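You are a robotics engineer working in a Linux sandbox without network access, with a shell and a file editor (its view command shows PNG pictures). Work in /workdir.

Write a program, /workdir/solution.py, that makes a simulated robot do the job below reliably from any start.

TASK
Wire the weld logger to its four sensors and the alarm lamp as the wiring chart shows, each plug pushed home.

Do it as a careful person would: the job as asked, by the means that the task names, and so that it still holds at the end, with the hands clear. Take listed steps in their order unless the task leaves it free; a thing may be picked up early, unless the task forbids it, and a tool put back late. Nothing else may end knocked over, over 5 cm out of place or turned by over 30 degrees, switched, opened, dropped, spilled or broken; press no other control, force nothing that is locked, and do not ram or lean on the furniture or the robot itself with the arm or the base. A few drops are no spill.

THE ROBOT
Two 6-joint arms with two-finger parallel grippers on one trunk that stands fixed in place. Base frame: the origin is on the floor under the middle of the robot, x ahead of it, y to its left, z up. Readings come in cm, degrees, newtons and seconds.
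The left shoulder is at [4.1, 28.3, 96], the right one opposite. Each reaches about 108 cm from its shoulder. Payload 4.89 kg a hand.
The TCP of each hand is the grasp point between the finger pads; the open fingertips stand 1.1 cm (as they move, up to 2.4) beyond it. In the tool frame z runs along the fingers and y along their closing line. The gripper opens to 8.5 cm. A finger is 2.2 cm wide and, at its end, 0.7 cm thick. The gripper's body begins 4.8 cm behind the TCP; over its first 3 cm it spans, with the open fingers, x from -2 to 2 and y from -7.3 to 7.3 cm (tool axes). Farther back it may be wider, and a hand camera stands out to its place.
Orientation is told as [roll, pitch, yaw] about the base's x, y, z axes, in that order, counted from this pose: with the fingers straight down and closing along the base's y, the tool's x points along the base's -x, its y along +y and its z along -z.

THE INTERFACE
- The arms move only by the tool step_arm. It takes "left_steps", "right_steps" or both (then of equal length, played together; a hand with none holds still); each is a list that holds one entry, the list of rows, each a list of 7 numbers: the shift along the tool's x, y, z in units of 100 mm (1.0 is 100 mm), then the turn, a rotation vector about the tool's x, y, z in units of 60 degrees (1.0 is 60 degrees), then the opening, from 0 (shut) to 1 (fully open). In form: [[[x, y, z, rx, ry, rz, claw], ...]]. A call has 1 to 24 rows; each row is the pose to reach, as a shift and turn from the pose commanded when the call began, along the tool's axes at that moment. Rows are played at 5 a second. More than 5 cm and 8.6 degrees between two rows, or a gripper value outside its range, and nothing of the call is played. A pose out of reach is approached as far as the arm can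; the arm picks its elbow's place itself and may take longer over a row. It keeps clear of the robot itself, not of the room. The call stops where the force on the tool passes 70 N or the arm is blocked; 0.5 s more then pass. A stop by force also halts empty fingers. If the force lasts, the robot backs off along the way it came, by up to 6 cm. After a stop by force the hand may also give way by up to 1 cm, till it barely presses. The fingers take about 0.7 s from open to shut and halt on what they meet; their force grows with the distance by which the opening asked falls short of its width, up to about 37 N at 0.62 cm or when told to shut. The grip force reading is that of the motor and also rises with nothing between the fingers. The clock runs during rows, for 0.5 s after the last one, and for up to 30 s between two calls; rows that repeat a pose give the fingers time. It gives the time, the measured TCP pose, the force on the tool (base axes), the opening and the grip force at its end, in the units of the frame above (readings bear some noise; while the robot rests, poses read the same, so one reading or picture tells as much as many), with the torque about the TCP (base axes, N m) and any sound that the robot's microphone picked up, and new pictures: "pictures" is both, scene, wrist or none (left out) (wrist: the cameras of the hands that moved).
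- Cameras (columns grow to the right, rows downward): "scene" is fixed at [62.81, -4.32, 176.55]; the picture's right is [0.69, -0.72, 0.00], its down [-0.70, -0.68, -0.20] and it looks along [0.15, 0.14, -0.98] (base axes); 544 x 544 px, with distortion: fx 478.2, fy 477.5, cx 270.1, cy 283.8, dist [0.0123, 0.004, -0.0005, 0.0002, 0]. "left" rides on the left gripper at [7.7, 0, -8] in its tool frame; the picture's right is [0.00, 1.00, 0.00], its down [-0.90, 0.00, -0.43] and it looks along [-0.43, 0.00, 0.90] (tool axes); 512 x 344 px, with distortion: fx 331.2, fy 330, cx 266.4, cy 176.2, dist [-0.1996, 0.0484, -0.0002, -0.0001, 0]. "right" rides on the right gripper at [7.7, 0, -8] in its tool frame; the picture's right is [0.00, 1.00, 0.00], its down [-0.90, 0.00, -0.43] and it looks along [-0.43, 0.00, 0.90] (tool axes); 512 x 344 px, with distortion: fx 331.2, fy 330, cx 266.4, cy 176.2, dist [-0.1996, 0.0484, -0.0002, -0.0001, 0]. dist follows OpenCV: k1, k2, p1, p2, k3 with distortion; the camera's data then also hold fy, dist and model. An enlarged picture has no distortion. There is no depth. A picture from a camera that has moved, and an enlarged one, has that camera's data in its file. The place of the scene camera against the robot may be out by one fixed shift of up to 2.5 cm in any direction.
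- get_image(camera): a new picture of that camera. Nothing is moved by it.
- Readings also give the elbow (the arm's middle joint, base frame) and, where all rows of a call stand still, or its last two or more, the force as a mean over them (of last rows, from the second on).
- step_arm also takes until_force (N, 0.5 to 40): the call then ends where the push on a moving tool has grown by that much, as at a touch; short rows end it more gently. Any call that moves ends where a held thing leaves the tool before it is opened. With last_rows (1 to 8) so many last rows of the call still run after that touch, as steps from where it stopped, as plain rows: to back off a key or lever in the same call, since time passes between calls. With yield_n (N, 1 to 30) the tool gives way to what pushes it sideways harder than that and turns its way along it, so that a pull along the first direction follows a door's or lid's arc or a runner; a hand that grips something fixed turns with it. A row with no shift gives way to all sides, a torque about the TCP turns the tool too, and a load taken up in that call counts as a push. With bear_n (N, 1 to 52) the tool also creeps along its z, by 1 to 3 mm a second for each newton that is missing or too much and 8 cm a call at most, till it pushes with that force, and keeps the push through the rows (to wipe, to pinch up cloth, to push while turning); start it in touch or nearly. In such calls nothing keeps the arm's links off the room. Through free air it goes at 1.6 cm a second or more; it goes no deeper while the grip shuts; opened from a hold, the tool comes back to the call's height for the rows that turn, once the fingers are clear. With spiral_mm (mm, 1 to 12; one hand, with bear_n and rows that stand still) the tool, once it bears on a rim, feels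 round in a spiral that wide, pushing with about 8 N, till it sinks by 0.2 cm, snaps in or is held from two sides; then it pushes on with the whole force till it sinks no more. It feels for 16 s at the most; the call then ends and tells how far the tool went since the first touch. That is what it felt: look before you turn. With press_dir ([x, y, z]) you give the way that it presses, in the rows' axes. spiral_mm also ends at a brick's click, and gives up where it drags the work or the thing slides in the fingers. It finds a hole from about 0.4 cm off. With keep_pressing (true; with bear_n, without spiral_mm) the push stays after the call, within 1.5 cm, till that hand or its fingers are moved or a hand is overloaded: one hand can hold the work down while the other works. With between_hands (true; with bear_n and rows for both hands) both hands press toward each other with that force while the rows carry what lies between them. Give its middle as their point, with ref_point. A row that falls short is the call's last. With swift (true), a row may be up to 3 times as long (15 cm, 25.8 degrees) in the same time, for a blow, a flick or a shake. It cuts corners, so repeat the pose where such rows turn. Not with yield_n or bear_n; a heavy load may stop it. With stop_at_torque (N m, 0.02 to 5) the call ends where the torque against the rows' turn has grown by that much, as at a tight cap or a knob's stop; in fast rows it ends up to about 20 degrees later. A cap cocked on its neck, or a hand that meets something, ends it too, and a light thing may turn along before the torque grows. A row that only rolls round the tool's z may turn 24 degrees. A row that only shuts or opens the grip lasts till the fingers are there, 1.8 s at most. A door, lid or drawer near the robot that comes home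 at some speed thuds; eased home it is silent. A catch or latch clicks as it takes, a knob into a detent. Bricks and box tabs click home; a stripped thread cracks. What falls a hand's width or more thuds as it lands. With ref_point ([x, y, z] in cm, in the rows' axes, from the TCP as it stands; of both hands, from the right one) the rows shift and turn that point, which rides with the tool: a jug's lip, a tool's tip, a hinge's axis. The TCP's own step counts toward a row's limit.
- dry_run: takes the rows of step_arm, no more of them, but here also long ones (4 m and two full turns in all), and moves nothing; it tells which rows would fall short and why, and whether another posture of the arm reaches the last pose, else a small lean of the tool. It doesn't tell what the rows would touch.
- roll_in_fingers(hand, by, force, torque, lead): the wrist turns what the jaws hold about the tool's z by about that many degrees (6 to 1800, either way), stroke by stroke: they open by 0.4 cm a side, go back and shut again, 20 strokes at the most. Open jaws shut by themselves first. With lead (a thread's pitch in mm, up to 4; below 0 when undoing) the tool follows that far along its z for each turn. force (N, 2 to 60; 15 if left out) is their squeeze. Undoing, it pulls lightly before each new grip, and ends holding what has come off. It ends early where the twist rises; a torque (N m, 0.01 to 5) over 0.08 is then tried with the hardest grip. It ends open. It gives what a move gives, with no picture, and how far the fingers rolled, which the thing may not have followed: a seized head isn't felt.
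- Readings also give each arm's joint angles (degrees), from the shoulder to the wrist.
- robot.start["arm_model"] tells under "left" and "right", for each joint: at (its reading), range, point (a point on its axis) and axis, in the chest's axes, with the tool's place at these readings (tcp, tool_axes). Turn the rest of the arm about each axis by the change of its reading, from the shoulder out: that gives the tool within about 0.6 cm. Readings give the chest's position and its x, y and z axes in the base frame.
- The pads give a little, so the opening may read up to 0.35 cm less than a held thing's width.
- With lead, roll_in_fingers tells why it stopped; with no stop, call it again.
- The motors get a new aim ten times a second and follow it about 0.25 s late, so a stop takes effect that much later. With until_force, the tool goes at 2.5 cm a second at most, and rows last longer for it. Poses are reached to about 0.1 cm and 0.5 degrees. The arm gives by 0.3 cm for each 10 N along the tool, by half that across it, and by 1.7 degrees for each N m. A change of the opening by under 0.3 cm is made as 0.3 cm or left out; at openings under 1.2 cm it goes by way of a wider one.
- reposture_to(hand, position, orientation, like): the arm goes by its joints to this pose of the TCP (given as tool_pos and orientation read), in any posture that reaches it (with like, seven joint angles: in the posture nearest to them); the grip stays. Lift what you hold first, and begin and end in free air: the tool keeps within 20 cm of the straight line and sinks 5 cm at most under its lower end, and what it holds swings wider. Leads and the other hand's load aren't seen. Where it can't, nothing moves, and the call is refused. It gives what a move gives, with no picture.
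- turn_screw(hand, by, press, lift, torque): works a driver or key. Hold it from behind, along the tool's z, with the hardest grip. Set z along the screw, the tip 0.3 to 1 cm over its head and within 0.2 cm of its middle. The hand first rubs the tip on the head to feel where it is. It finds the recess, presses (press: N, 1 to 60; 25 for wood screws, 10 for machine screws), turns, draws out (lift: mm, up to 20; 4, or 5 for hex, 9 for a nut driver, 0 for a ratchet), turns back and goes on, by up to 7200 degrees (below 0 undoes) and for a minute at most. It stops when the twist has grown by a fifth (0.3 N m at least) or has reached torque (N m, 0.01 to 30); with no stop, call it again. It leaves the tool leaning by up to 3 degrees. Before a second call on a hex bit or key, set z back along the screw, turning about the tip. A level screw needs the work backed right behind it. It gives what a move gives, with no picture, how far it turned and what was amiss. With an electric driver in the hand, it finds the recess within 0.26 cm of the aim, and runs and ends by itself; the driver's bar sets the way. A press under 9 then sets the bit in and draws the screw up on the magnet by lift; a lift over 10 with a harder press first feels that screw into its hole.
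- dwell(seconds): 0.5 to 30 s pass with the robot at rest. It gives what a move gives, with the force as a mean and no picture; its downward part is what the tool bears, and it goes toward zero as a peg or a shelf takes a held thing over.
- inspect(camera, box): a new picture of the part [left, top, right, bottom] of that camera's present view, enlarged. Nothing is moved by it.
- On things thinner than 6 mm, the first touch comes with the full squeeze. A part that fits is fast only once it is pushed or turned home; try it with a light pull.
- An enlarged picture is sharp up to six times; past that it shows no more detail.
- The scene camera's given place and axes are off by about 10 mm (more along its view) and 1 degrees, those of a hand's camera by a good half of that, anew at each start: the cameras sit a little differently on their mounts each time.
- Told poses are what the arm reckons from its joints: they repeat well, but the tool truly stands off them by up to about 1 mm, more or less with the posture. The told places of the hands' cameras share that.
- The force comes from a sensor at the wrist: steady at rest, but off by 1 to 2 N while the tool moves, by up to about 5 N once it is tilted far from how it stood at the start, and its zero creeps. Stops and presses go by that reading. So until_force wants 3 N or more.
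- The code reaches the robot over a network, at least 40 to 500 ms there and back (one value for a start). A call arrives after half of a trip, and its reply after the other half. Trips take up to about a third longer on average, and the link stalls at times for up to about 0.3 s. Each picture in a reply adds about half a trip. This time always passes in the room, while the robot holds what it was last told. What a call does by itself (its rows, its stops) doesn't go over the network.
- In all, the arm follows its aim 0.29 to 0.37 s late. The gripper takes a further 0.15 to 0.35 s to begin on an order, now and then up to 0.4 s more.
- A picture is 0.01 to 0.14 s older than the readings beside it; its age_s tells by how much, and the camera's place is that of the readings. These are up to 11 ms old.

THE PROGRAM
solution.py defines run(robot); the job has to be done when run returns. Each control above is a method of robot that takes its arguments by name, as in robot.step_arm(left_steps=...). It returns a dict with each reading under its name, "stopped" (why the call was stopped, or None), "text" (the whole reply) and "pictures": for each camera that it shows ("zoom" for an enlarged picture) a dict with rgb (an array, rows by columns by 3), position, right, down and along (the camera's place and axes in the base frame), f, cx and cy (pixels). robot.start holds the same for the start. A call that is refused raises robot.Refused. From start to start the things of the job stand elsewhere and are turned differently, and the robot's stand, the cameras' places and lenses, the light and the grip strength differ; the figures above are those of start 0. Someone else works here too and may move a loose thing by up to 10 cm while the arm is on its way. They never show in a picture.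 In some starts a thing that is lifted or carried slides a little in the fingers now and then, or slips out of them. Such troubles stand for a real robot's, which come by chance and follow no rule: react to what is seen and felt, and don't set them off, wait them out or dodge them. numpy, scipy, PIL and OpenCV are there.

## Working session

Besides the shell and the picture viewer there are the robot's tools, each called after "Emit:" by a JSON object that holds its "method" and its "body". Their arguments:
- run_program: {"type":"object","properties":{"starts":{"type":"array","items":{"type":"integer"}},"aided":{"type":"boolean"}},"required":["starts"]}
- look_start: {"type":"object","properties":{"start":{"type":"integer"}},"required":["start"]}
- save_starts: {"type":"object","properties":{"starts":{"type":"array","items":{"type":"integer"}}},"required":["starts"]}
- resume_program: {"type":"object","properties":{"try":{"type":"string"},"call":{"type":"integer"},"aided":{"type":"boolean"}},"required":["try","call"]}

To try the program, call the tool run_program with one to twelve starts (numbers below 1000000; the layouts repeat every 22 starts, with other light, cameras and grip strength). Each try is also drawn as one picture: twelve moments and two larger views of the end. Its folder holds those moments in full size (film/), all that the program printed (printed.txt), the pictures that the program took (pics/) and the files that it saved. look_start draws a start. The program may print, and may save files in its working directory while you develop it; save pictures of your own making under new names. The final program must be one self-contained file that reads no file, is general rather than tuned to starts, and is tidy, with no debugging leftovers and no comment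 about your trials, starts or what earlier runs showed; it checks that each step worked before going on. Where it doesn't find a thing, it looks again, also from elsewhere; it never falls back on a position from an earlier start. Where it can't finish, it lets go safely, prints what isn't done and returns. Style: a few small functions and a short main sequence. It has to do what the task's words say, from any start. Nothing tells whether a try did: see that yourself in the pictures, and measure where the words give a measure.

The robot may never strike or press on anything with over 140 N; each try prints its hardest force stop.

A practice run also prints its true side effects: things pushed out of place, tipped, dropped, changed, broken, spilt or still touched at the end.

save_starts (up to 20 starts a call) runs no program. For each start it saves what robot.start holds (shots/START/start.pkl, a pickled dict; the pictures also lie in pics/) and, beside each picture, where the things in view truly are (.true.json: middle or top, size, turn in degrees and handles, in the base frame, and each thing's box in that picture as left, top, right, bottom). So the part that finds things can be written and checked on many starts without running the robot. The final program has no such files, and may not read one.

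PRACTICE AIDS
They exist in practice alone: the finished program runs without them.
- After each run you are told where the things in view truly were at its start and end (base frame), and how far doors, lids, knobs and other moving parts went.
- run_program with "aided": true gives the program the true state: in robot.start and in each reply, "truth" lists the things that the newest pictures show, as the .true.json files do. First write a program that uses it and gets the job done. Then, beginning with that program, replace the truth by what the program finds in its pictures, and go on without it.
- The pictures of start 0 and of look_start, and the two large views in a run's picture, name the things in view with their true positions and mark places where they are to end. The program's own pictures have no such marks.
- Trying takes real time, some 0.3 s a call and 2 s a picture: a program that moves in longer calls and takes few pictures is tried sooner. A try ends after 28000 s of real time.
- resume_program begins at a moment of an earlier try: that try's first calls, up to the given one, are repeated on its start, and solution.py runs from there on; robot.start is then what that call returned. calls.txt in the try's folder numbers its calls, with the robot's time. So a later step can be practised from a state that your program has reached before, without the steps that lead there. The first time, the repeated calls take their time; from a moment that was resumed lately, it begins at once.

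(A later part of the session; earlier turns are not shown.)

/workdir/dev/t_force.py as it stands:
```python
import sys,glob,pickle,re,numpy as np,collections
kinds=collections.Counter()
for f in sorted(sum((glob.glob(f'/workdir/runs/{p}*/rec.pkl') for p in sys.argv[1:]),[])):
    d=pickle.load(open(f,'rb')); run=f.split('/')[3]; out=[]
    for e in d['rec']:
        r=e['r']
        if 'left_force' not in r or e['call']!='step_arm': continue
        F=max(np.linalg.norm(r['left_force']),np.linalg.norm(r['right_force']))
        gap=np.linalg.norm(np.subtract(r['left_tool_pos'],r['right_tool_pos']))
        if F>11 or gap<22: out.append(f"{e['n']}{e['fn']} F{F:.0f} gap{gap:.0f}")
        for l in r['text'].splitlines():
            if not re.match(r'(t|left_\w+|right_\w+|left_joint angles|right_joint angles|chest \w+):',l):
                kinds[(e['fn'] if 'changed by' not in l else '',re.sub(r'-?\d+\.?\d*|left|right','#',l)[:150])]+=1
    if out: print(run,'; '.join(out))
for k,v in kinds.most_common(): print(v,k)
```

Emit:
{"method": "run_program", "body": {"starts": [112,113,114,115,116,117,118,119,120,121,122,100]}}

```text
start 112: the program ran to its end; ended at 908 s after 318 calls; force stops 0; side effects: none; picture: runs/027_start112/film.png
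truly, at the start (base frame, cm): red lead middle [60.7, 28.8, 74.4]; red plug middle [61.1, 12.1, 74.7], turned 160.0 degrees; red plug middle [64.3, 12.9, 74.7], turned -169.0 degrees; blue lead middle [72.7, 14.7, 74.5]; blue plug middle [73.2, -1.5, 74.7], turned 12.0 degrees; blue plug middle [77.1, -1.1, 74.7], turned 167.0 degrees; green lead middle [68.2, 22.9, 74.4]; green plug middle [75.3, 7.8, 74.7], turned -154.0 degrees; green plug middle [78.5, 10.1, 74.7], turned -149.0 degrees; yellow lead middle [63.6, -26.9, 74.3]; yellow plug middle [61.4, -10.5, 74.7], turned 11.0 degrees; yellow plug middle [65.4, -10.4, 74.7], turned 65.0 degrees; white lead middle [83.6, -35.8, 74.3]; white plug middle [79.9, -21.7, 74.7], turned 77.0 degrees; white plug middle [83.1, -19.2, 74.7], turned 47.0 degrees
truly, at the end (base frame, cm): red lead middle [71.3, 15.2, 75.7]; red plug middle [84.2, 32.0, 77.6], turned 96.0 degrees; red plug middle [84.2, -0.5, 77.6], turned -122.0 degrees; blue lead middle [70.0, 7.8, 75.6]; blue plug middle [84.2, -8.5, 77.6], turned -90.0 degrees; blue plug middle [84.2, 22.5, 77.6], turned -107.0 degrees; green lead middle [69.7, 13.8, 75.5]; green plug middle [84.2, 3.5, 77.5], turned 93.0 degrees; green plug middle [84.2, 13.0, 77.6], turned -92.0 degrees; yellow lead middle [68.8, -15.5, 75.5]; yellow plug middle [84.2, -22.0, 77.6], turned -77.0 degrees; yellow plug middle [84.2, -12.5, 77.6], turned -87.0 degrees; white lead middle [69.7, -16.5, 75.3]; white plug middle [84.2, -4.5, 77.6], turned 73.0 degrees; white plug middle [84.2, -31.5, 77.5], turned -4.0 degrees
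home 10 calls 318

start 113: the program ran to its end; ended at 952 s after 335 calls; force stops 0; side effects: none; picture: runs/027_start113/film.png
truly, at the start (base frame, cm): red lead middle [61.5, 32.8, 74.3]; red plug middle [63.3, 16.3, 74.7], turned -174.0 degrees; red plug middle [67.2, 17.2, 74.7], turned 177.0 degrees; blue lead middle [74.9, 17.1, 74.3]; blue plug middle [71.9, 2.6, 74.7], turned -25.0 degrees; blue plug middle [75.3, 0.5, 74.7], turned 80.0 degrees; green lead middle [83.2, 26.9, 74.3]; green plug middle [78.5, 12.0, 74.7], turned -16.0 degrees; green plug middle [82.0, 10.1, 74.7], turned -18.0 degrees; yellow lead middle [61.3, -21.5, 74.3]; yellow plug middle [64.7, -5.2, 74.7], turned -18.0 degrees; yellow plug middle [68.5, -6.5, 74.7], turned -18.0 degrees; white lead middle [80.1, -29.0, 74.3]; white plug middle [76.8, -13.5, 74.7], turned 41.0 degrees; white plug middle [80.6, -12.2, 74.7], turned 25.0 degrees
truly, at the end (base frame, cm): red lead middle [70.4, 16.2, 75.7]; red plug middle [84.2, -0.5, 77.6], turned -91.0 degrees; red plug middle [84.2, 32.0, 77.6], turned -98.0 degrees; blue lead middle [72.7, 7.0, 75.3]; blue plug middle [84.2, 22.5, 77.6], turned 106.0 degrees; blue plug middle [84.2, -8.5, 77.6], turned 107.0 degrees; green lead middle [69.4, 11.9, 75.3]; green plug middle [84.2, 13.0, 77.6], turned 92.0 degrees; green plug middle [84.2, 3.5, 77.6], turned -108.0 degrees; yellow lead middle [68.5, -18.2, 75.4]; yellow plug middle [84.2, -22.0, 77.6], turned -86.0 degrees; yellow plug middle [84.2, -12.5, 77.6], turned 79.0 degrees; white lead middle [72.0, -18.5, 75.4]; white plug middle [84.2, -31.5, 77.6], turned -79.0 degrees; white plug middle [84.2, -4.5, 77.6], turned -85.0 degrees
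home 10 calls 335

start 114: the program ran to its end; ended at 771 s after 278 calls; force stops 0; side effects: none; picture: runs/027_start114/film.png
truly, at the start (base frame, cm): red lead middle [69.2, 19.7, 74.3]; red plug middle [66.8, 3.3, 74.7], turned 80.0 degrees; red plug middle [70.8, 3.2, 74.7], turned 162.0 degrees; blue lead middle [83.6, 8.1, 74.4]; blue plug middle [77.4, -6.3, 74.7], turned -1.0 degrees; blue plug middle [81.2, -8.9, 74.7], turned -16.0 degrees; green lead middle [86.0, 18.6, 74.4]; green plug middle [83.4, 1.9, 74.7], turned 175.0 degrees; green plug middle [89.7, 2.3, 74.7], turned 169.0 degrees; yellow lead middle [78.0, -44.2, 74.5]; yellow plug middle [69.3, -30.2, 74.7], turned -144.0 degrees; yellow plug middle [74.3, -28.4, 74.7], turned -162.0 degrees; white lead middle [85.4, -36.7, 74.3]; white plug middle [79.1, -21.5, 74.7], turned -163.0 degrees; white plug middle [83.2, -20.1, 74.7], turned 30.0 degrees
truly, at the end (base frame, cm): red lead middle [77.0, 5.7, 75.8]; red plug middle [89.2, 22.0, 77.6], turned -97.0 degrees; red plug middle [89.2, -10.5, 77.6], turned 115.0 degrees; blue lead middle [77.1, -3.2, 75.9]; blue plug middle [89.2, 12.5, 77.6], turned -179.0 degrees; blue plug middle [89.2, -18.5, 77.6], turned 117.0 degrees; green lead middle [73.2, 0.0, 75.3]; green plug middle [89.2, -6.5, 77.6], turned -91.0 degrees; green plug middle [89.2, 3.0, 77.6], turned -93.0 degrees; yellow lead middle [80.8, -37.3, 75.5]; yellow plug middle [89.2, -32.0, 77.6], turned 92.0 degrees; yellow plug middle [89.2, -22.5, 77.6], turned -92.0 degrees; white lead middle [84.2, -28.0, 76.0]; white plug middle [89.2, -14.5, 77.6], turned -90.0 degrees; white plug middle [89.2, -41.5, 77.6], turned -94.0 degrees
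home 10 calls 278

start 115: the program ran to its end; ended at 763 s after 325 calls; force stops 0; side effects: none; picture: runs/027_start115/film.png
truly, at the start (base frame, cm): red lead middle [69.4, 32.8, 74.4]; red plug middle [61.9, 17.8, 74.7], turned 145.0 degrees; red plug middle [65.0, 17.2, 74.7], turned 163.0 degrees; blue lead middle [71.4, 25.0, 74.4]; blue plug middle [67.5, 9.2, 74.7], turned 166.0 degrees; blue plug middle [71.1, 8.2, 74.7], turned 173.0 degrees; green lead middle [84.3, 36.3, 74.3]; green plug middle [80.1, 22.0, 74.7], turned -24.0 degrees; green plug middle [83.3, 19.6, 74.7], turned -10.0 degrees; yellow lead middle [65.1, -16.7, 74.3]; yellow plug middle [64.2, -0.1, 74.7], turned 6.0 degrees; yellow plug middle [68.3, -0.4, 74.7], turned 60.0 degrees; white lead middle [79.9, -28.1, 74.3]; white plug middle [75.2, -12.9, 74.7], turned 46.0 degrees; white plug middle [78.9, -11.3, 74.7], turned 30.0 degrees
truly, at the end (base frame, cm): red lead middle [72.3, 20.4, 75.9]; red plug middle [84.2, 37.0, 77.6], turned 96.0 degrees; red plug middle [84.1, 4.5, 77.7], turned -13.0 degrees; blue lead middle [69.9, 12.3, 75.5]; blue plug middle [84.2, -3.5, 77.6], turned 87.0 degrees; blue plug middle [84.2, 27.5, 77.6], turned 102.0 degrees; green lead middle [70.9, 19.2, 75.4]; green plug middle [84.2, 18.0, 77.6], turned 94.0 degrees; green plug middle [84.2, 8.5, 77.6], turned 92.0 degrees; yellow lead middle [79.7, -3.0, 77.1]; yellow plug middle [84.2, -7.5, 77.6], turned -71.0 degrees; yellow plug middle [84.2, -17.0, 77.6], turned 88.0 degrees; white lead middle [69.4, -12.2, 75.3]; white plug middle [84.2, 0.5, 77.5], turned 12.0 degrees; white plug middle [84.2, -26.5, 77.6], turned -86.0 degrees
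home 10 calls 325

start 116: the program ran to its end; ended at 770 s after 290 calls; force stops 0; side effects: none; picture: runs/027_start116/film.png
truly, at the start (base frame, cm): red lead middle [73.4, 14.4, 74.3]; red plug middle [71.1, -2.4, 74.7], turned 40.0 degrees; red plug middle [75.1, -1.6, 74.7], turned 21.0 degrees; blue lead middle [57.4, 20.4, 72.3]; blue plug middle [64.3, 5.7, 74.8], turned -142.0 degrees; blue plug middle [67.7, 8.2, 74.7], turned -143.0 degrees; green lead middle [74.8, 26.4, 74.4]; green plug middle [79.7, 9.8, 74.8], turned -147.0 degrees; green plug middle [83.9, 13.4, 74.7], turned 22.0 degrees; yellow lead middle [62.0, -31.9, 74.3]; yellow plug middle [64.4, -15.4, 74.7], turned 6.0 degrees; yellow plug middle [68.3, -16.6, 74.7], turned -10.0 degrees; white lead middle [72.1, -29.1, 74.3]; white plug middle [76.0, -13.1, 74.7], turned 156.0 degrees; white plug middle [79.7, -14.3, 74.7], turned 14.0 degrees
truly, at the end (base frame, cm): red lead middle [71.1, 15.4, 75.7]; red plug middle [84.2, -0.5, 77.6], turned 90.0 degrees; red plug middle [84.2, 32.0, 77.6], turned -94.0 degrees; blue lead middle [72.6, 9.2, 75.6]; blue plug middle [84.2, 22.5, 77.6], turned -90.0 degrees; blue plug middle [84.2, -8.5, 77.6], turned -91.0 degrees; green lead middle [74.2, 16.5, 76.0]; green plug middle [84.2, 13.0, 77.6], turned -90.0 degrees; green plug middle [84.2, 3.5, 77.6], turned 91.0 degrees; yellow lead middle [69.2, -18.8, 75.5]; yellow plug middle [84.2, -22.0, 77.6], turned -54.0 degrees; yellow plug middle [84.2, -12.5, 77.6], turned 41.0 degrees; white lead middle [69.7, -17.6, 75.6]; white plug middle [84.2, -4.5, 77.6], turned 89.0 degrees; white plug middle [84.2, -31.5, 77.6], turned 86.0 degrees
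home 10 calls 290

start 117: the program ran to its end; ended at 867 s after 330 calls; force stops 0; side effects: none; picture: runs/027_start117/film.png
truly, at the start (base frame, cm): red lead middle [61.2, 15.3, 74.4]; red plug middle [61.2, -1.1, 74.7], turned -176.0 degrees; red plug middle [63.7, -1.0, 74.7], turned -171.0 degrees; blue lead middle [67.9, 8.7, 74.3]; blue plug middle [74.2, -6.5, 74.7], turned 28.0 degrees; blue plug middle [77.7, -4.8, 74.7], turned 41.0 degrees; green lead middle [72.3, 21.8, 74.3]; green plug middle [76.5, 5.7, 74.7], turned 62.0 degrees; green plug middle [80.2, 7.2, 74.7], turned 36.0 degrees; yellow lead middle [62.5, -31.4, 74.3]; yellow plug middle [63.8, -14.8, 74.7], turned -1.0 degrees; yellow plug middle [67.7, -15.6, 74.7], turned 53.0 degrees; white lead middle [78.9, -36.2, 74.3]; white plug middle [78.5, -19.6, 74.7], turned 30.0 degrees; white plug middle [82.4, -20.0, 74.7], turned 10.0 degrees
truly, at the end (base frame, cm): red lead middle [74.6, 11.2, 76.5]; red plug middle [84.2, -5.5, 77.6], turned 93.0 degrees; red plug middle [84.2, 27.0, 77.6], turned -114.0 degrees; blue lead middle [72.0, 2.2, 75.4]; blue plug middle [84.2, 17.5, 77.6], turned 100.0 degrees; blue plug middle [84.2, -13.4, 77.5], turned -103.0 degrees; green lead middle [68.7, 6.8, 75.1]; green plug middle [84.2, -1.5, 77.6], turned 99.0 degrees; green plug middle [84.2, 8.0, 77.6], turned 99.0 degrees; yellow lead middle [71.2, -17.9, 76.5]; yellow plug middle [84.2, -27.0, 77.6], turned -83.0 degrees; yellow plug middle [84.2, -17.5, 77.7], turned 104.0 degrees; white lead middle [71.8, -22.9, 75.5]; white plug middle [84.2, -36.4, 77.6], turned 73.0 degrees; white plug middle [84.2, -9.5, 77.5], turned -86.0 degrees
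home 10 calls 330

start 118: the program ran to its end; ended at 794 s after 293 calls; force stops 0; side effects: none; picture: runs/027_start118/film.png
truly, at the start (base frame, cm): red lead middle [71.5, 25.2, 74.6]; red plug middle [69.1, 8.4, 74.7], turned 172.0 degrees; red plug middle [72.2, 9.7, 74.7], turned -164.0 degrees; blue lead middle [68.8, 35.1, 74.3]; blue plug middle [67.8, 18.7, 74.7], turned 119.0 degrees; blue plug middle [72.2, 18.7, 74.7], turned 4.0 degrees; green lead middle [80.4, 24.1, 74.3]; green plug middle [78.3, 8.0, 74.7], turned 2.0 degrees; green plug middle [82.3, 7.4, 74.7], turned -2.0 degrees; yellow lead middle [59.5, -17.5, 74.0]; yellow plug middle [62.1, -1.1, 74.7], turned -16.0 degrees; yellow plug middle [66.0, -2.2, 74.7], turned -16.0 degrees; white lead middle [81.1, -21.9, 74.3]; white plug middle [75.6, -7.0, 74.7], turned 52.0 degrees; white plug middle [79.2, -5.1, 74.7], turned 35.0 degrees
truly, at the end (base frame, cm): red lead middle [71.7, 24.5, 76.0]; red plug middle [84.2, 42.0, 77.6], turned -86.0 degrees; red plug middle [84.2, 9.5, 77.6], turned -87.0 degrees; blue lead middle [71.8, 17.3, 75.8]; blue plug middle [84.2, 32.5, 77.6], turned -98.0 degrees; blue plug middle [84.2, 1.5, 77.6], turned 91.0 degrees; green lead middle [74.9, 25.4, 75.5]; green plug middle [84.2, 13.6, 77.6], turned -88.0 degrees; green plug middle [84.2, 23.0, 77.5], turned -99.0 degrees; yellow lead middle [69.3, -10.2, 75.3]; yellow plug middle [84.2, -12.0, 77.6], turned -89.0 degrees; yellow plug middle [84.2, -2.5, 77.6], turned 58.0 degrees; white lead middle [76.1, -11.4, 75.5]; white plug middle [84.2, 5.5, 77.6], turned 76.0 degrees; white plug middle [84.2, -21.4, 77.6], turned 87.0 degrees
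home 10 calls 293

start 119: the program ran to its end; ended at 681 s after 271 calls; force stops 0; side effects: none; picture: runs/027_start119/film.png
truly, at the start (base frame, cm): red lead middle [67.0, 25.7, 74.4]; red plug middle [61.4, 9.9, 74.8], turned 176.0 degrees; red plug middle [65.8, 9.3, 74.8], turned 176.0 degrees; blue lead middle [69.7, 13.7, 74.4]; blue plug middle [76.3, -1.5, 74.7], turned -149.0 degrees; blue plug middle [79.7, 0.5, 74.7], turned -150.0 degrees; green lead middle [70.4, 15.0, 74.5]; green plug middle [66.7, -0.9, 74.7], turned 58.0 degrees; green plug middle [70.1, 1.1, 74.7], turned 48.0 degrees; yellow lead middle [63.2, -26.0, 74.3]; yellow plug middle [63.6, -9.4, 74.7], turned 12.0 degrees; yellow plug middle [67.6, -9.9, 74.7], turned 152.0 degrees; white lead middle [70.3, -29.2, 74.3]; white plug middle [74.3, -13.0, 74.7], turned -11.0 degrees; white plug middle [78.0, -14.5, 74.7], turned -14.0 degrees
truly, at the end (base frame, cm): red lead middle [73.0, 15.7, 75.9]; red plug middle [84.2, 32.0, 77.6], turned -91.0 degrees; red plug middle [84.2, -0.5, 77.6], turned -97.0 degrees; blue lead middle [75.6, 10.1, 75.3]; blue plug middle [84.2, 22.5, 77.6], turned 93.0 degrees; blue plug middle [84.2, -8.5, 77.6], turned 94.0 degrees; green lead middle [73.1, 15.2, 75.7]; green plug middle [84.2, 13.0, 77.6], turned -92.0 degrees; green plug middle [84.2, 3.5, 77.6], turned 115.0 degrees; yellow lead middle [68.6, -18.1, 75.4]; yellow plug middle [84.2, -22.0, 77.6], turned -72.0 degrees; yellow plug middle [84.2, -12.5, 77.6], turned 89.0 degrees; white lead middle [70.3, -18.9, 75.4]; white plug middle [84.2, -4.5, 77.5], turned -29.0 degrees; white plug middle [84.2, -31.5, 77.6], turned -80.0 degrees
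home 10 calls 271

start 120: the program ran to its end; ended at 690 s after 287 calls; force stops 0; side effects: none; picture: runs/027_start120/film.png
truly, at the start (base frame, cm): red lead middle [67.4, 20.0, 74.3]; red plug middle [64.5, 5.3, 74.7], turned -6.0 degrees; red plug middle [68.0, 3.3, 74.7], turned 133.0 degrees; blue lead middle [72.1, 31.7, 74.4]; blue plug middle [70.0, 14.4, 74.7], turned 4.0 degrees; blue plug middle [72.6, 16.3, 74.7], turned 169.0 degrees; green lead middle [73.3, 21.3, 74.8]; green plug middle [75.0, 7.4, 74.7], turned 170.0 degrees; green plug middle [78.5, 4.4, 74.7], turned 16.0 degrees; yellow lead middle [59.6, -21.8, 74.1]; yellow plug middle [61.2, -5.3, 74.7], turned -13.0 degrees; yellow plug middle [65.1, -6.2, 74.7], turned -13.0 degrees; white lead middle [82.3, -21.3, 74.3]; white plug middle [76.4, -6.7, 74.7], turned 59.0 degrees; white plug middle [79.8, -4.7, 74.7], turned 38.0 degrees
truly, at the end (base frame, cm): red lead middle [74.0, 21.0, 76.3]; red plug middle [84.2, 37.0, 77.6], turned -134.0 degrees; red plug middle [84.2, 4.5, 77.6], turned -92.0 degrees; blue lead middle [71.6, 12.3, 75.8]; blue plug middle [84.2, 27.5, 77.6], turned 91.0 degrees; blue plug middle [84.2, -3.5, 77.6], turned -92.0 degrees; green lead middle [68.6, 13.4, 75.5]; green plug middle [84.2, 8.5, 77.6], turned 89.0 degrees; green plug middle [84.2, 18.0, 77.6], turned 87.0 degrees; yellow lead middle [68.6, -13.6, 75.4]; yellow plug middle [84.2, -17.0, 77.6], turned -89.0 degrees; yellow plug middle [84.2, -7.5, 77.6], turned -94.0 degrees; white lead middle [78.2, -14.1, 75.9]; white plug middle [84.2, 0.5, 77.6], turned -89.0 degrees; white plug middle [84.2, -26.5, 77.5], turned 79.0 degrees
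home 10 calls 287

start 121: the program ran to its end; ended at 739 s after 320 calls; force stops 0; side effects: none; picture: runs/027_start121/film.png
truly, at the start (base frame, cm): red lead middle [63.8, 21.8, 73.0]; red plug middle [65.9, 5.6, 74.8], turned -160.0 degrees; red plug middle [70.2, 6.9, 74.7], turned -161.0 degrees; blue lead middle [61.2, 9.7, 70.2]; blue plug middle [67.5, -3.4, 74.8], turned 26.0 degrees; blue plug middle [70.8, -1.1, 74.9], turned 172.0 degrees; green lead middle [81.3, 5.1, 74.3]; green plug middle [77.5, -11.1, 74.7], turned 33.0 degrees; green plug middle [81.5, -11.6, 74.7], turned 9.0 degrees; yellow lead middle [71.9, -46.2, 74.3]; yellow plug middle [72.2, -29.6, 74.7], turned 2.0 degrees; yellow plug middle [76.2, -30.2, 74.7], turned 57.0 degrees; white lead middle [80.2, -37.8, 74.3]; white plug middle [81.2, -21.3, 74.7], turned 25.0 degrees; white plug middle [85.1, -22.0, 74.7], turned 6.0 degrees
truly, at the end (base frame, cm): red lead middle [76.8, 5.8, 75.7]; red plug middle [89.2, 22.0, 77.6], turned -86.0 degrees; red plug middle [89.2, -10.5, 77.6], turned -90.0 degrees; blue lead middle [79.0, -2.2, 76.2]; blue plug middle [89.2, 12.5, 77.6], turned 87.0 degrees; blue plug middle [89.2, -18.4, 77.6], turned 84.0 degrees; green lead middle [78.2, 0.6, 75.9]; green plug middle [89.2, 3.0, 77.6], turned 88.0 degrees; green plug middle [89.2, -6.5, 77.5], turned -130.0 degrees; yellow lead middle [73.6, -28.2, 75.5]; yellow plug middle [89.2, -32.0, 77.6], turned 75.0 degrees; yellow plug middle [89.2, -22.5, 77.6], turned 84.0 degrees; white lead middle [74.4, -27.5, 75.5]; white plug middle [89.2, -14.5, 77.6], turned 87.0 degrees; white plug middle [89.2, -41.5, 77.6], turned -85.0 degrees
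home 10 calls 320

start 122: the program ran to its end; ended at 599 s after 252 calls; force stops 0; side effects: none; picture: runs/027_start122/film.png
truly, at the start (base frame, cm): red lead middle [62.2, 18.8, 74.3]; red plug middle [62.0, 2.2, 74.7], turned 21.0 degrees; red plug middle [66.0, 2.6, 74.7], turned 24.0 degrees; blue lead middle [65.5, 31.3, 74.3]; blue plug middle [69.1, 15.1, 74.7], turned 23.0 degrees; blue plug middle [72.8, 16.4, 74.7], turned 92.0 degrees; green lead middle [80.6, 23.2, 74.3]; green plug middle [79.5, 7.1, 74.7], turned 5.0 degrees; green plug middle [83.5, 6.6, 74.7], turned 1.0 degrees; yellow lead middle [67.7, -29.3, 74.3]; yellow plug middle [66.3, -12.8, 74.7], turned 8.0 degrees; yellow plug middle [70.3, -12.9, 74.7], turned 62.0 degrees; white lead middle [81.1, -27.7, 74.3]; white plug middle [75.7, -12.0, 74.7], turned 47.0 degrees; white plug middle [79.6, -11.2, 74.7], turned 28.0 degrees
truly, at the end (base frame, cm): red lead middle [71.6, 15.5, 76.2]; red plug middle [84.2, 32.0, 77.6], turned -124.0 degrees; red plug middle [84.2, -0.5, 77.6], turned 90.0 degrees; blue lead middle [69.8, 6.9, 75.6]; blue plug middle [84.2, -8.5, 77.6], turned 119.0 degrees; blue plug middle [84.2, 22.5, 77.6], turned -99.0 degrees; green lead middle [69.0, 10.6, 75.2]; green plug middle [84.2, 13.0, 77.6], turned 94.0 degrees; green plug middle [84.2, 3.5, 77.6], turned 40.0 degrees; yellow lead middle [68.6, -18.5, 75.3]; yellow plug middle [84.2, -22.0, 77.6], turned -88.0 degrees; yellow plug middle [84.2, -12.5, 77.5], turned 71.0 degrees; white lead middle [76.6, -21.7, 75.8]; white plug middle [84.2, -4.5, 77.6], turned -89.0 degrees; white plug middle [84.2, -31.5, 77.6], turned 86.0 degrees
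home 10 calls 252

start 100: the program ran to its end; ended at 599 s after 244 calls; force stops 0; side effects: none; picture: runs/027_start100/film.png
truly, at the start (base frame, cm): red lead middle [62.2, 18.8, 74.3]; red plug middle [62.0, 2.2, 74.7], turned 21.0 degrees; red plug middle [66.0, 2.6, 74.7], turned 24.0 degrees; blue lead middle [65.5, 31.3, 74.3]; blue plug middle [69.1, 15.1, 74.7], turned 23.0 degrees; blue plug middle [72.8, 16.4, 74.7], turned 92.0 degrees; green lead middle [80.6, 23.2, 74.3]; green plug middle [79.5, 7.1, 74.7], turned 5.0 degrees; green plug middle [83.5, 6.6, 74.7], turned 1.0 degrees; yellow lead middle [67.7, -29.3, 74.3]; yellow plug middle [66.3, -12.8, 74.7], turned 8.0 degrees; yellow plug middle [70.3, -12.9, 74.7], turned 62.0 degrees; white lead middle [81.1, -27.7, 74.3]; white plug middle [75.7, -12.0, 74.7], turned 47.0 degrees; white plug middle [79.6, -11.2, 74.7], turned 28.0 degrees
truly, at the end (base frame, cm): red lead middle [72.3, 15.7, 75.7]; red plug middle [84.2, 32.0, 77.6], turned 126.0 degrees; red plug middle [84.2, -0.5, 77.6], turned -100.0 degrees; blue lead middle [69.9, 6.9, 75.6]; blue plug middle [84.2, -8.5, 77.6], turned -172.0 degrees; blue plug middle [84.2, 22.5, 77.6], turned 144.0 degrees; green lead middle [68.8, 10.0, 75.2]; green plug middle [84.2, 13.0, 77.6], turned -93.0 degrees; green plug middle [84.2, 3.5, 77.6], turned -90.0 degrees; yellow lead middle [68.6, -18.5, 75.4]; yellow plug middle [84.2, -22.0, 77.6], turned -71.0 degrees; yellow plug middle [84.2, -12.5, 77.6], turned -27.0 degrees; white lead middle [76.5, -21.7, 75.9]; white plug middle [84.2, -4.5, 77.6], turned -86.0 degrees; white plug middle [84.2, -31.5, 77.6], turned 88.0 degrees
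home 10 calls 244
```

```bash
cd /workdir; python3 dev/t_force.py 027 | grep -v "^[0-9]* (" | cut -c1-300; python3 dev/t_force.py 027 025| grep -i "reach\|block\|short" | cut -c1-200;  python3 dev/sum.py $(ls runs | grep ^027) | grep -E "=====|MISS|NOT|LOST|F\]|thud|fish|lead|OUT: *[^ ]|pressed" | cut -c1-140
```

```text
027_start117 244 F11 gap70
027_start119 190plug_in F21 gap67
027_start121 171take F13 gap87
1 ('press_again', '# hand out of reach, approached as far as the arm can: row # (row #: joint # at its end (# is at the shoulder); short by # cm and # degrees)')
===== 027_start100
220 SEATS 0.22/-0.02/.59 0.23/-0.04/.59 0.21/0.04/.53 0.23/0.01/.61 0.23/0.02/.63 0.21/0.03/.72 0.20/0.06/.65 0.22/0.04/.62 0.17/0.03/.54 0.
===== 027_start112
56 lead8 l g78,10 c4.1 sc0.57 to [-7.89 3.29
160 lead6 l g79,2 c5.4 sc0.56 to [-9.1 -6.51
173 lead5 l b83,-2 c5.4 sc0.33 to [-7.99 -9.31
203 lead3 r w78,-21 c3.5 to [-7.46 3.29
217 lead2 r y83,-14 c3.1 sc0.40 to [-7.32 0.49
286 SEATS 0.21/-0.04/.60 0.21/-0.02/.61 0.22/0.04/.56 0.18/0.06/.62 0.17/-0.06/.60 0.17/0.00/.76 0.19/0.04/.67 0.21/0.04/.64 0.19/0.01/.56 0
===== 027_start113
28 side l r63,16 >CURR c0.0 [33 carry LOST]
161 side r w76,-9 s-1.8 >ALAR c1.7 [166 carry LOST]
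219 end l g69,6 c4.0 MISS[6.4, 5.6, 6.4, 6.4]
230 lead9 r w76,-6 c4.4 sc0.49 to [-12.01 -4.42
261 side l g69,6 s1.0 c5.0 sc0.59 to [-1.04 -5.8 [266 carry LOST]
273 lead3 l g69,6 c6.2 sc0.47 to [-0.8 -7.9 [278 carry F]
311 SEATS 0.23/0.02/.59 0.11/-0.27/.40 0.18/0.03/.52 0.15/0.03/.59 0.24/0.05/.57 0.21/0.03/.66 0.20/0.08/.61 0.21/0.05/.59 0.21/0.07/.52 0.1
===== 027_start114
60 side r w83,-20 >ALAR c0.0 [65 carry LOST]
254 SEATS 0.19/0.01/.50 0.15/0.04/.51 0.22/0.03/.44 0.22/0.05/.54 0.15/0.03/.60 0.16/0.03/.69 0.08/0.10/.63 0.16/0.05/.59 0.22/0.04/.55 0.21
===== 027_start115
103 side r w71,-18 >C c0.0 [111 plug_in F] fit(-0.7,0.4,r0,.74) [114 plug_in F] fit(0.3,0.2,r9,.75) [117 plug_in F] fit(0.3,-0.0,r4,.74) sna
208 lead11 l b80,-6 c8.0 sc0.41 to [-12.04 10.98 [213 carry F]
222 lead10 l b81,-5 c9.8 sc0.46 to [-11.65 10.28 [227 carry F]
235 lead25 l b81,-5 c9.8 sc0.42 to [-1.84 2.6
248 side l b81,11 ln-7. s-1.5 >VOLT c3.8 [256 plug_in F] fit(-0.3,0.3,r6,.61) snap
276 SEATS 0.01/0.05/.75 0.05/0.05/.67 0.21/-0.05/.57 0.21/0.00/.59 0.12/0.03/.52 0.18/0.06/.60 0.18/0.02/.66 0.14/0.03/.66 0.21/0.16/.63 0.1
===== 027_start116
73 lead10 l g84,13 c4.5 sc0.59 to [-7.34 22.89
223 side r w74,-16 s-0.1 >C c3.2 sc0.32 NOTSEEN
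228 lead15 r w74,-16 c6.3 sc0.30 to [ 4.21 -9.3
266 SEATS 0.24/0.01/.55 0.25/0.01/.55 0.15/-0.02/.48 0.21/0.02/.59 0.25/0.05/.51 0.19/0.06/.59 0.23/0.10/.53 0.25/0.07/.53 0.21/0.04/.47 0.1
===== 027_start117
28 lead2 l r61,-1 c3.3 sc0.55 to [ 7.33 -4.4
86 end l b78,-5 c3.7 to [-5.82 -2.3 [91 carry F]
116 end l b76,-5 c3.8 to [-4.2 -1.6 [121 carry LOST]
207 end l r70,2 c3.2 MISS[6.4, 5.65, 6.49, 6.49]
218 lead5 r w72,-22 c3.7 sc0.45 to [-7.2 0.5
250 lead7 l r70,2 c5.3 sc0.53 to [-5.16 8.9
290 SEATS 0.22/-0.01/.51 0.22/0.02/.53 0.20/0.03/.47 0.20/0.05/.55 0.20/0.05/.66 0.10/-0.01/.66 0.08/0.09/.68 -0.05/0.16/.62 0.21/0.01/.57 0
===== 027_start118
155 side l r72,9 s-0.1 >CURR c1.7 MISS[2.74, 2.74, 2.74, 2.74]
216 side l b72,20 >D c1.9 MISS[2.59, 1.76, 2.63, 2.63]
269 SEATS 0.21/0.02/.51 0.20/0.03/.52 0.10/-0.13/.40 0.23/0.08/.52 0.19/0.01/.67 0.18/-0.01/.81 0.18/0.04/.70 0.18/0.04/.66 0.18/-0.03/.57 0
===== 027_start119
90 side r b79,1 >D c0.0 [95 carry LOST]
207 SEATS 0.21/-0.01/.56 0.18/-0.02/.55 0.20/-0.00/.50 0.17/0.10/.56 0.17/-0.00/.65 -0.01/-0.08/.67 0.15/0.09/.67 0.19/0.02/.64 0.20/0.03/.5
247 SEATS 0.18/0.01/.56 0.16/-0.02/.55 0.22/0.01/.50 0.22/0.01/.59 0.19/0.05/.65 0.05/0.04/.69 0.17/0.08/.67 0.19/0.07/.65 0.21/0.01/.57 0.1
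===== 027_start120
44 end l w80,-5 c3.3 to [-4.17 4.7 [49 carry LOST]
203 side l b70,15 s1.0 c8.3 sc0.57 MISS[2.64, 2.64, 2.64, 2.64]
212 side l b70,15 ln13. s0.2 >VOLT c7.6 [220 plug_in F] fit(0.2,0.2,r4,.69) snap
255 SEATS 0.20/-0.02/.55 0.20/-0.01/.55 0.21/-0.01/.49 0.22/0.03/.56 0.21/0.06/.52 0.12/0.03/.62 0.17/0.06/.56 0.21/0.02/.54 0.19/0.06/.50 0
===== 027_start121
43 side l r68,7 s-0.1 >CURR c0.3 [48 carry LOST]
133 side r r72,9 >B c1.0 [138 carry LOST]
167 end r w79,-27 c3.9 MISS[6.45, 3.43, 6.37, 6.37]
220 lead9 l b79,-1 c7.3 sc0.00 to [-11.52 -1.58 [225 carry F]
236 lead5 l b80,-1 c8.6 sc0.00 to [-7.73 -3.69 [241 carry F]
249 lead4 l b77,-1 c5.7 sc0.35 to [-6.26 -3.69 [254 carry F]
288 SEATS 0.68/-0.27/.34 0.16/-0.01/.53 0.21/-0.03/.46 0.15/0.25/.44 0.16/-0.02/.58 0.15/-0.02/.69 0.13/0.06/.61 0.15/0.05/.60 0.24/0.02/.53
===== 027_start122
205 SEATS 0.18/0.03/.65 0.20/-0.00/.62 0.16/0.02/.55 0.19/0.02/.67 0.22/0.07/.57 0.22/0.03/.66 0.20/0.08/.60 0.03/0.16/.54 0.21/0.05/.53 0.1
228 SEATS 0.18/0.04/.65 0.19/0.01/.63 0.18/0.03/.55 0.23/0.02/.67 0.19/0.07/.57 0.17/0.04/.68 0.18/0.10/.61 0.04/0.19/.54 0.22/0.05/.52 0.18
```

```bash
cd /workdir; for s in 115 119 121 122 117 113; do python3 dev/sum.py 027_start$s | sed -n '/SEATS/,$p' | cut -c1-260; done; grep -n "\[1[89][0-9]\]" runs/027_start119/log.txt | cut -c1-220
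```

```text
276 SEATS 0.01/0.05/.75 0.05/0.05/.67 0.21/-0.05/.57 0.21/0.00/.59 0.12/0.03/.52 0.18/0.06/.60 0.18/0.02/.66 0.14/0.03/.66 0.21/0.16/.63 0.19/0.04/.62 0.19/0.18/.49 0.18/0.00/.59 OUT:  CURRENT  GAS FLOW  D  WIRE SPEED [282 press_again F] pressed [290 press_aga
324 SEATS 0.21/0.02/.58 0.20/0.02/.58 0.19/0.05/.51 0.22/0.06/.59 0.18/0.03/.67 0.16/0.03/.66 0.24/0.01/.67 0.21/0.03/.64 0.21/0.05/.57 0.18/0.04/.60 OUT: 
207 SEATS 0.21/-0.01/.56 0.18/-0.02/.55 0.20/-0.00/.50 0.17/0.10/.56 0.17/-0.00/.65 -0.01/-0.08/.67 0.15/0.09/.67 0.19/0.02/.64 0.20/0.03/.57 0.18/0.04/.63 OUT:  A  C  D [213 press_again F] pressed [222 press_again F] pressed [230 press_again F] pressed
247 SEATS 0.18/0.01/.56 0.16/-0.02/.55 0.22/0.01/.50 0.22/0.01/.59 0.19/0.05/.65 0.05/0.04/.69 0.17/0.08/.67 0.19/0.07/.65 0.21/0.01/.57 0.17/0.03/.65 OUT:  C [253 press_again F] pressed
270 SEATS 0.19/-0.01/.56 0.16/-0.03/.54 0.21/0.02/.50 0.19/0.02/.59 0.17/0.04/.65 0.03/0.05/.68 0.13/0.07/.67 0.16/0.06/.65 0.18/0.00/.56 0.17/0.02/.63 OUT: 
288 SEATS 0.68/-0.27/.34 0.16/-0.01/.53 0.21/-0.03/.46 0.15/0.25/.44 0.16/-0.02/.58 0.15/-0.02/.69 0.13/0.06/.61 0.15/0.05/.60 0.24/0.02/.53 0.22/0.03/.58 OUT:  CURRENT  A [294 press_again F] pressed [302 press_again F] pressed
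319 SEATS 0.16/0.02/.53 0.16/0.01/.52 0.20/-0.03/.46 0.18/0.00/.54 0.16/-0.00/.59 0.14/-0.02/.69 0.14/0.08/.61 0.15/0.06/.61 0.24/0.03/.53 0.23/0.03/.58 OUT: 
205 SEATS 0.18/0.03/.65 0.20/-0.00/.62 0.16/0.02/.55 0.19/0.02/.67 0.22/0.07/.57 0.22/0.03/.66 0.20/0.08/.60 0.03/0.16/.54 0.21/0.05/.53 0.18/0.04/.54 OUT:  E [211 press_again F] pressed
228 SEATS 0.18/0.04/.65 0.19/0.01/.63 0.18/0.03/.55 0.23/0.02/.67 0.19/0.07/.57 0.17/0.04/.68 0.18/0.10/.61 0.04/0.19/.54 0.22/0.05/.52 0.18/0.04/.54 OUT:  E [234 press_again F] pressed
251 SEATS 0.17/0.04/.64 0.17/0.01/.62 0.15/0.04/.55 0.19/0.01/.67 0.18/0.03/.57 0.16/0.01/.67 0.15/0.07/.60 0.04/0.15/.54 0.20/0.05/.51 0.16/0.03/.54 OUT: 
290 SEATS 0.22/-0.01/.51 0.22/0.02/.53 0.20/0.03/.47 0.20/0.05/.55 0.20/0.05/.66 0.10/-0.01/.66 0.08/0.09/.68 -0.05/0.16/.62 0.21/0.01/.57 0.17/0.06/.64 OUT:  C  D  E [296 press_again F] pressed [304 press_again F] pressed [312 press_again F] pressed
329 SEATS 0.19/-0.00/.52 0.19/0.03/.53 0.21/0.04/.48 0.22/0.03/.55 0.18/0.04/.64 0.10/0.05/.71 0.08/0.10/.68 0.21/0.01/.65 0.22/0.02/.58 0.17/0.06/.65 OUT: 
311 SEATS 0.23/0.02/.59 0.11/-0.27/.40 0.18/0.03/.52 0.15/0.03/.59 0.24/0.05/.57 0.21/0.03/.66 0.20/0.08/.61 0.21/0.05/.59 0.21/0.07/.52 0.19/0.06/.55 OUT:  VOLTAGE [317 press_again F] pressed
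334 SEATS 0.26/0.02/.58 0.24/0.02/.57 0.20/0.01/.52 0.18/0.02/.59 0.24/0.04/.57 0.20/0.02/.66 0.20/0.07/.62 0.21/0.04/.58 0.19/0.04/.52 0.16/0.05/.56 OUT: 
87:   [185] take step_arm stop=row 10 (left hand): the force on the tool changed by as much as  [] p=[73.12, 12.12, 77.0] f=[0.4, 0.4, 2.5] w=2.68
91:   [190] plug_in step_arm stop= ['heard: snap'] p=[83.06, -0.59, 80.0] f=[-20.1, 2.4, 5.1] w=1.43
```

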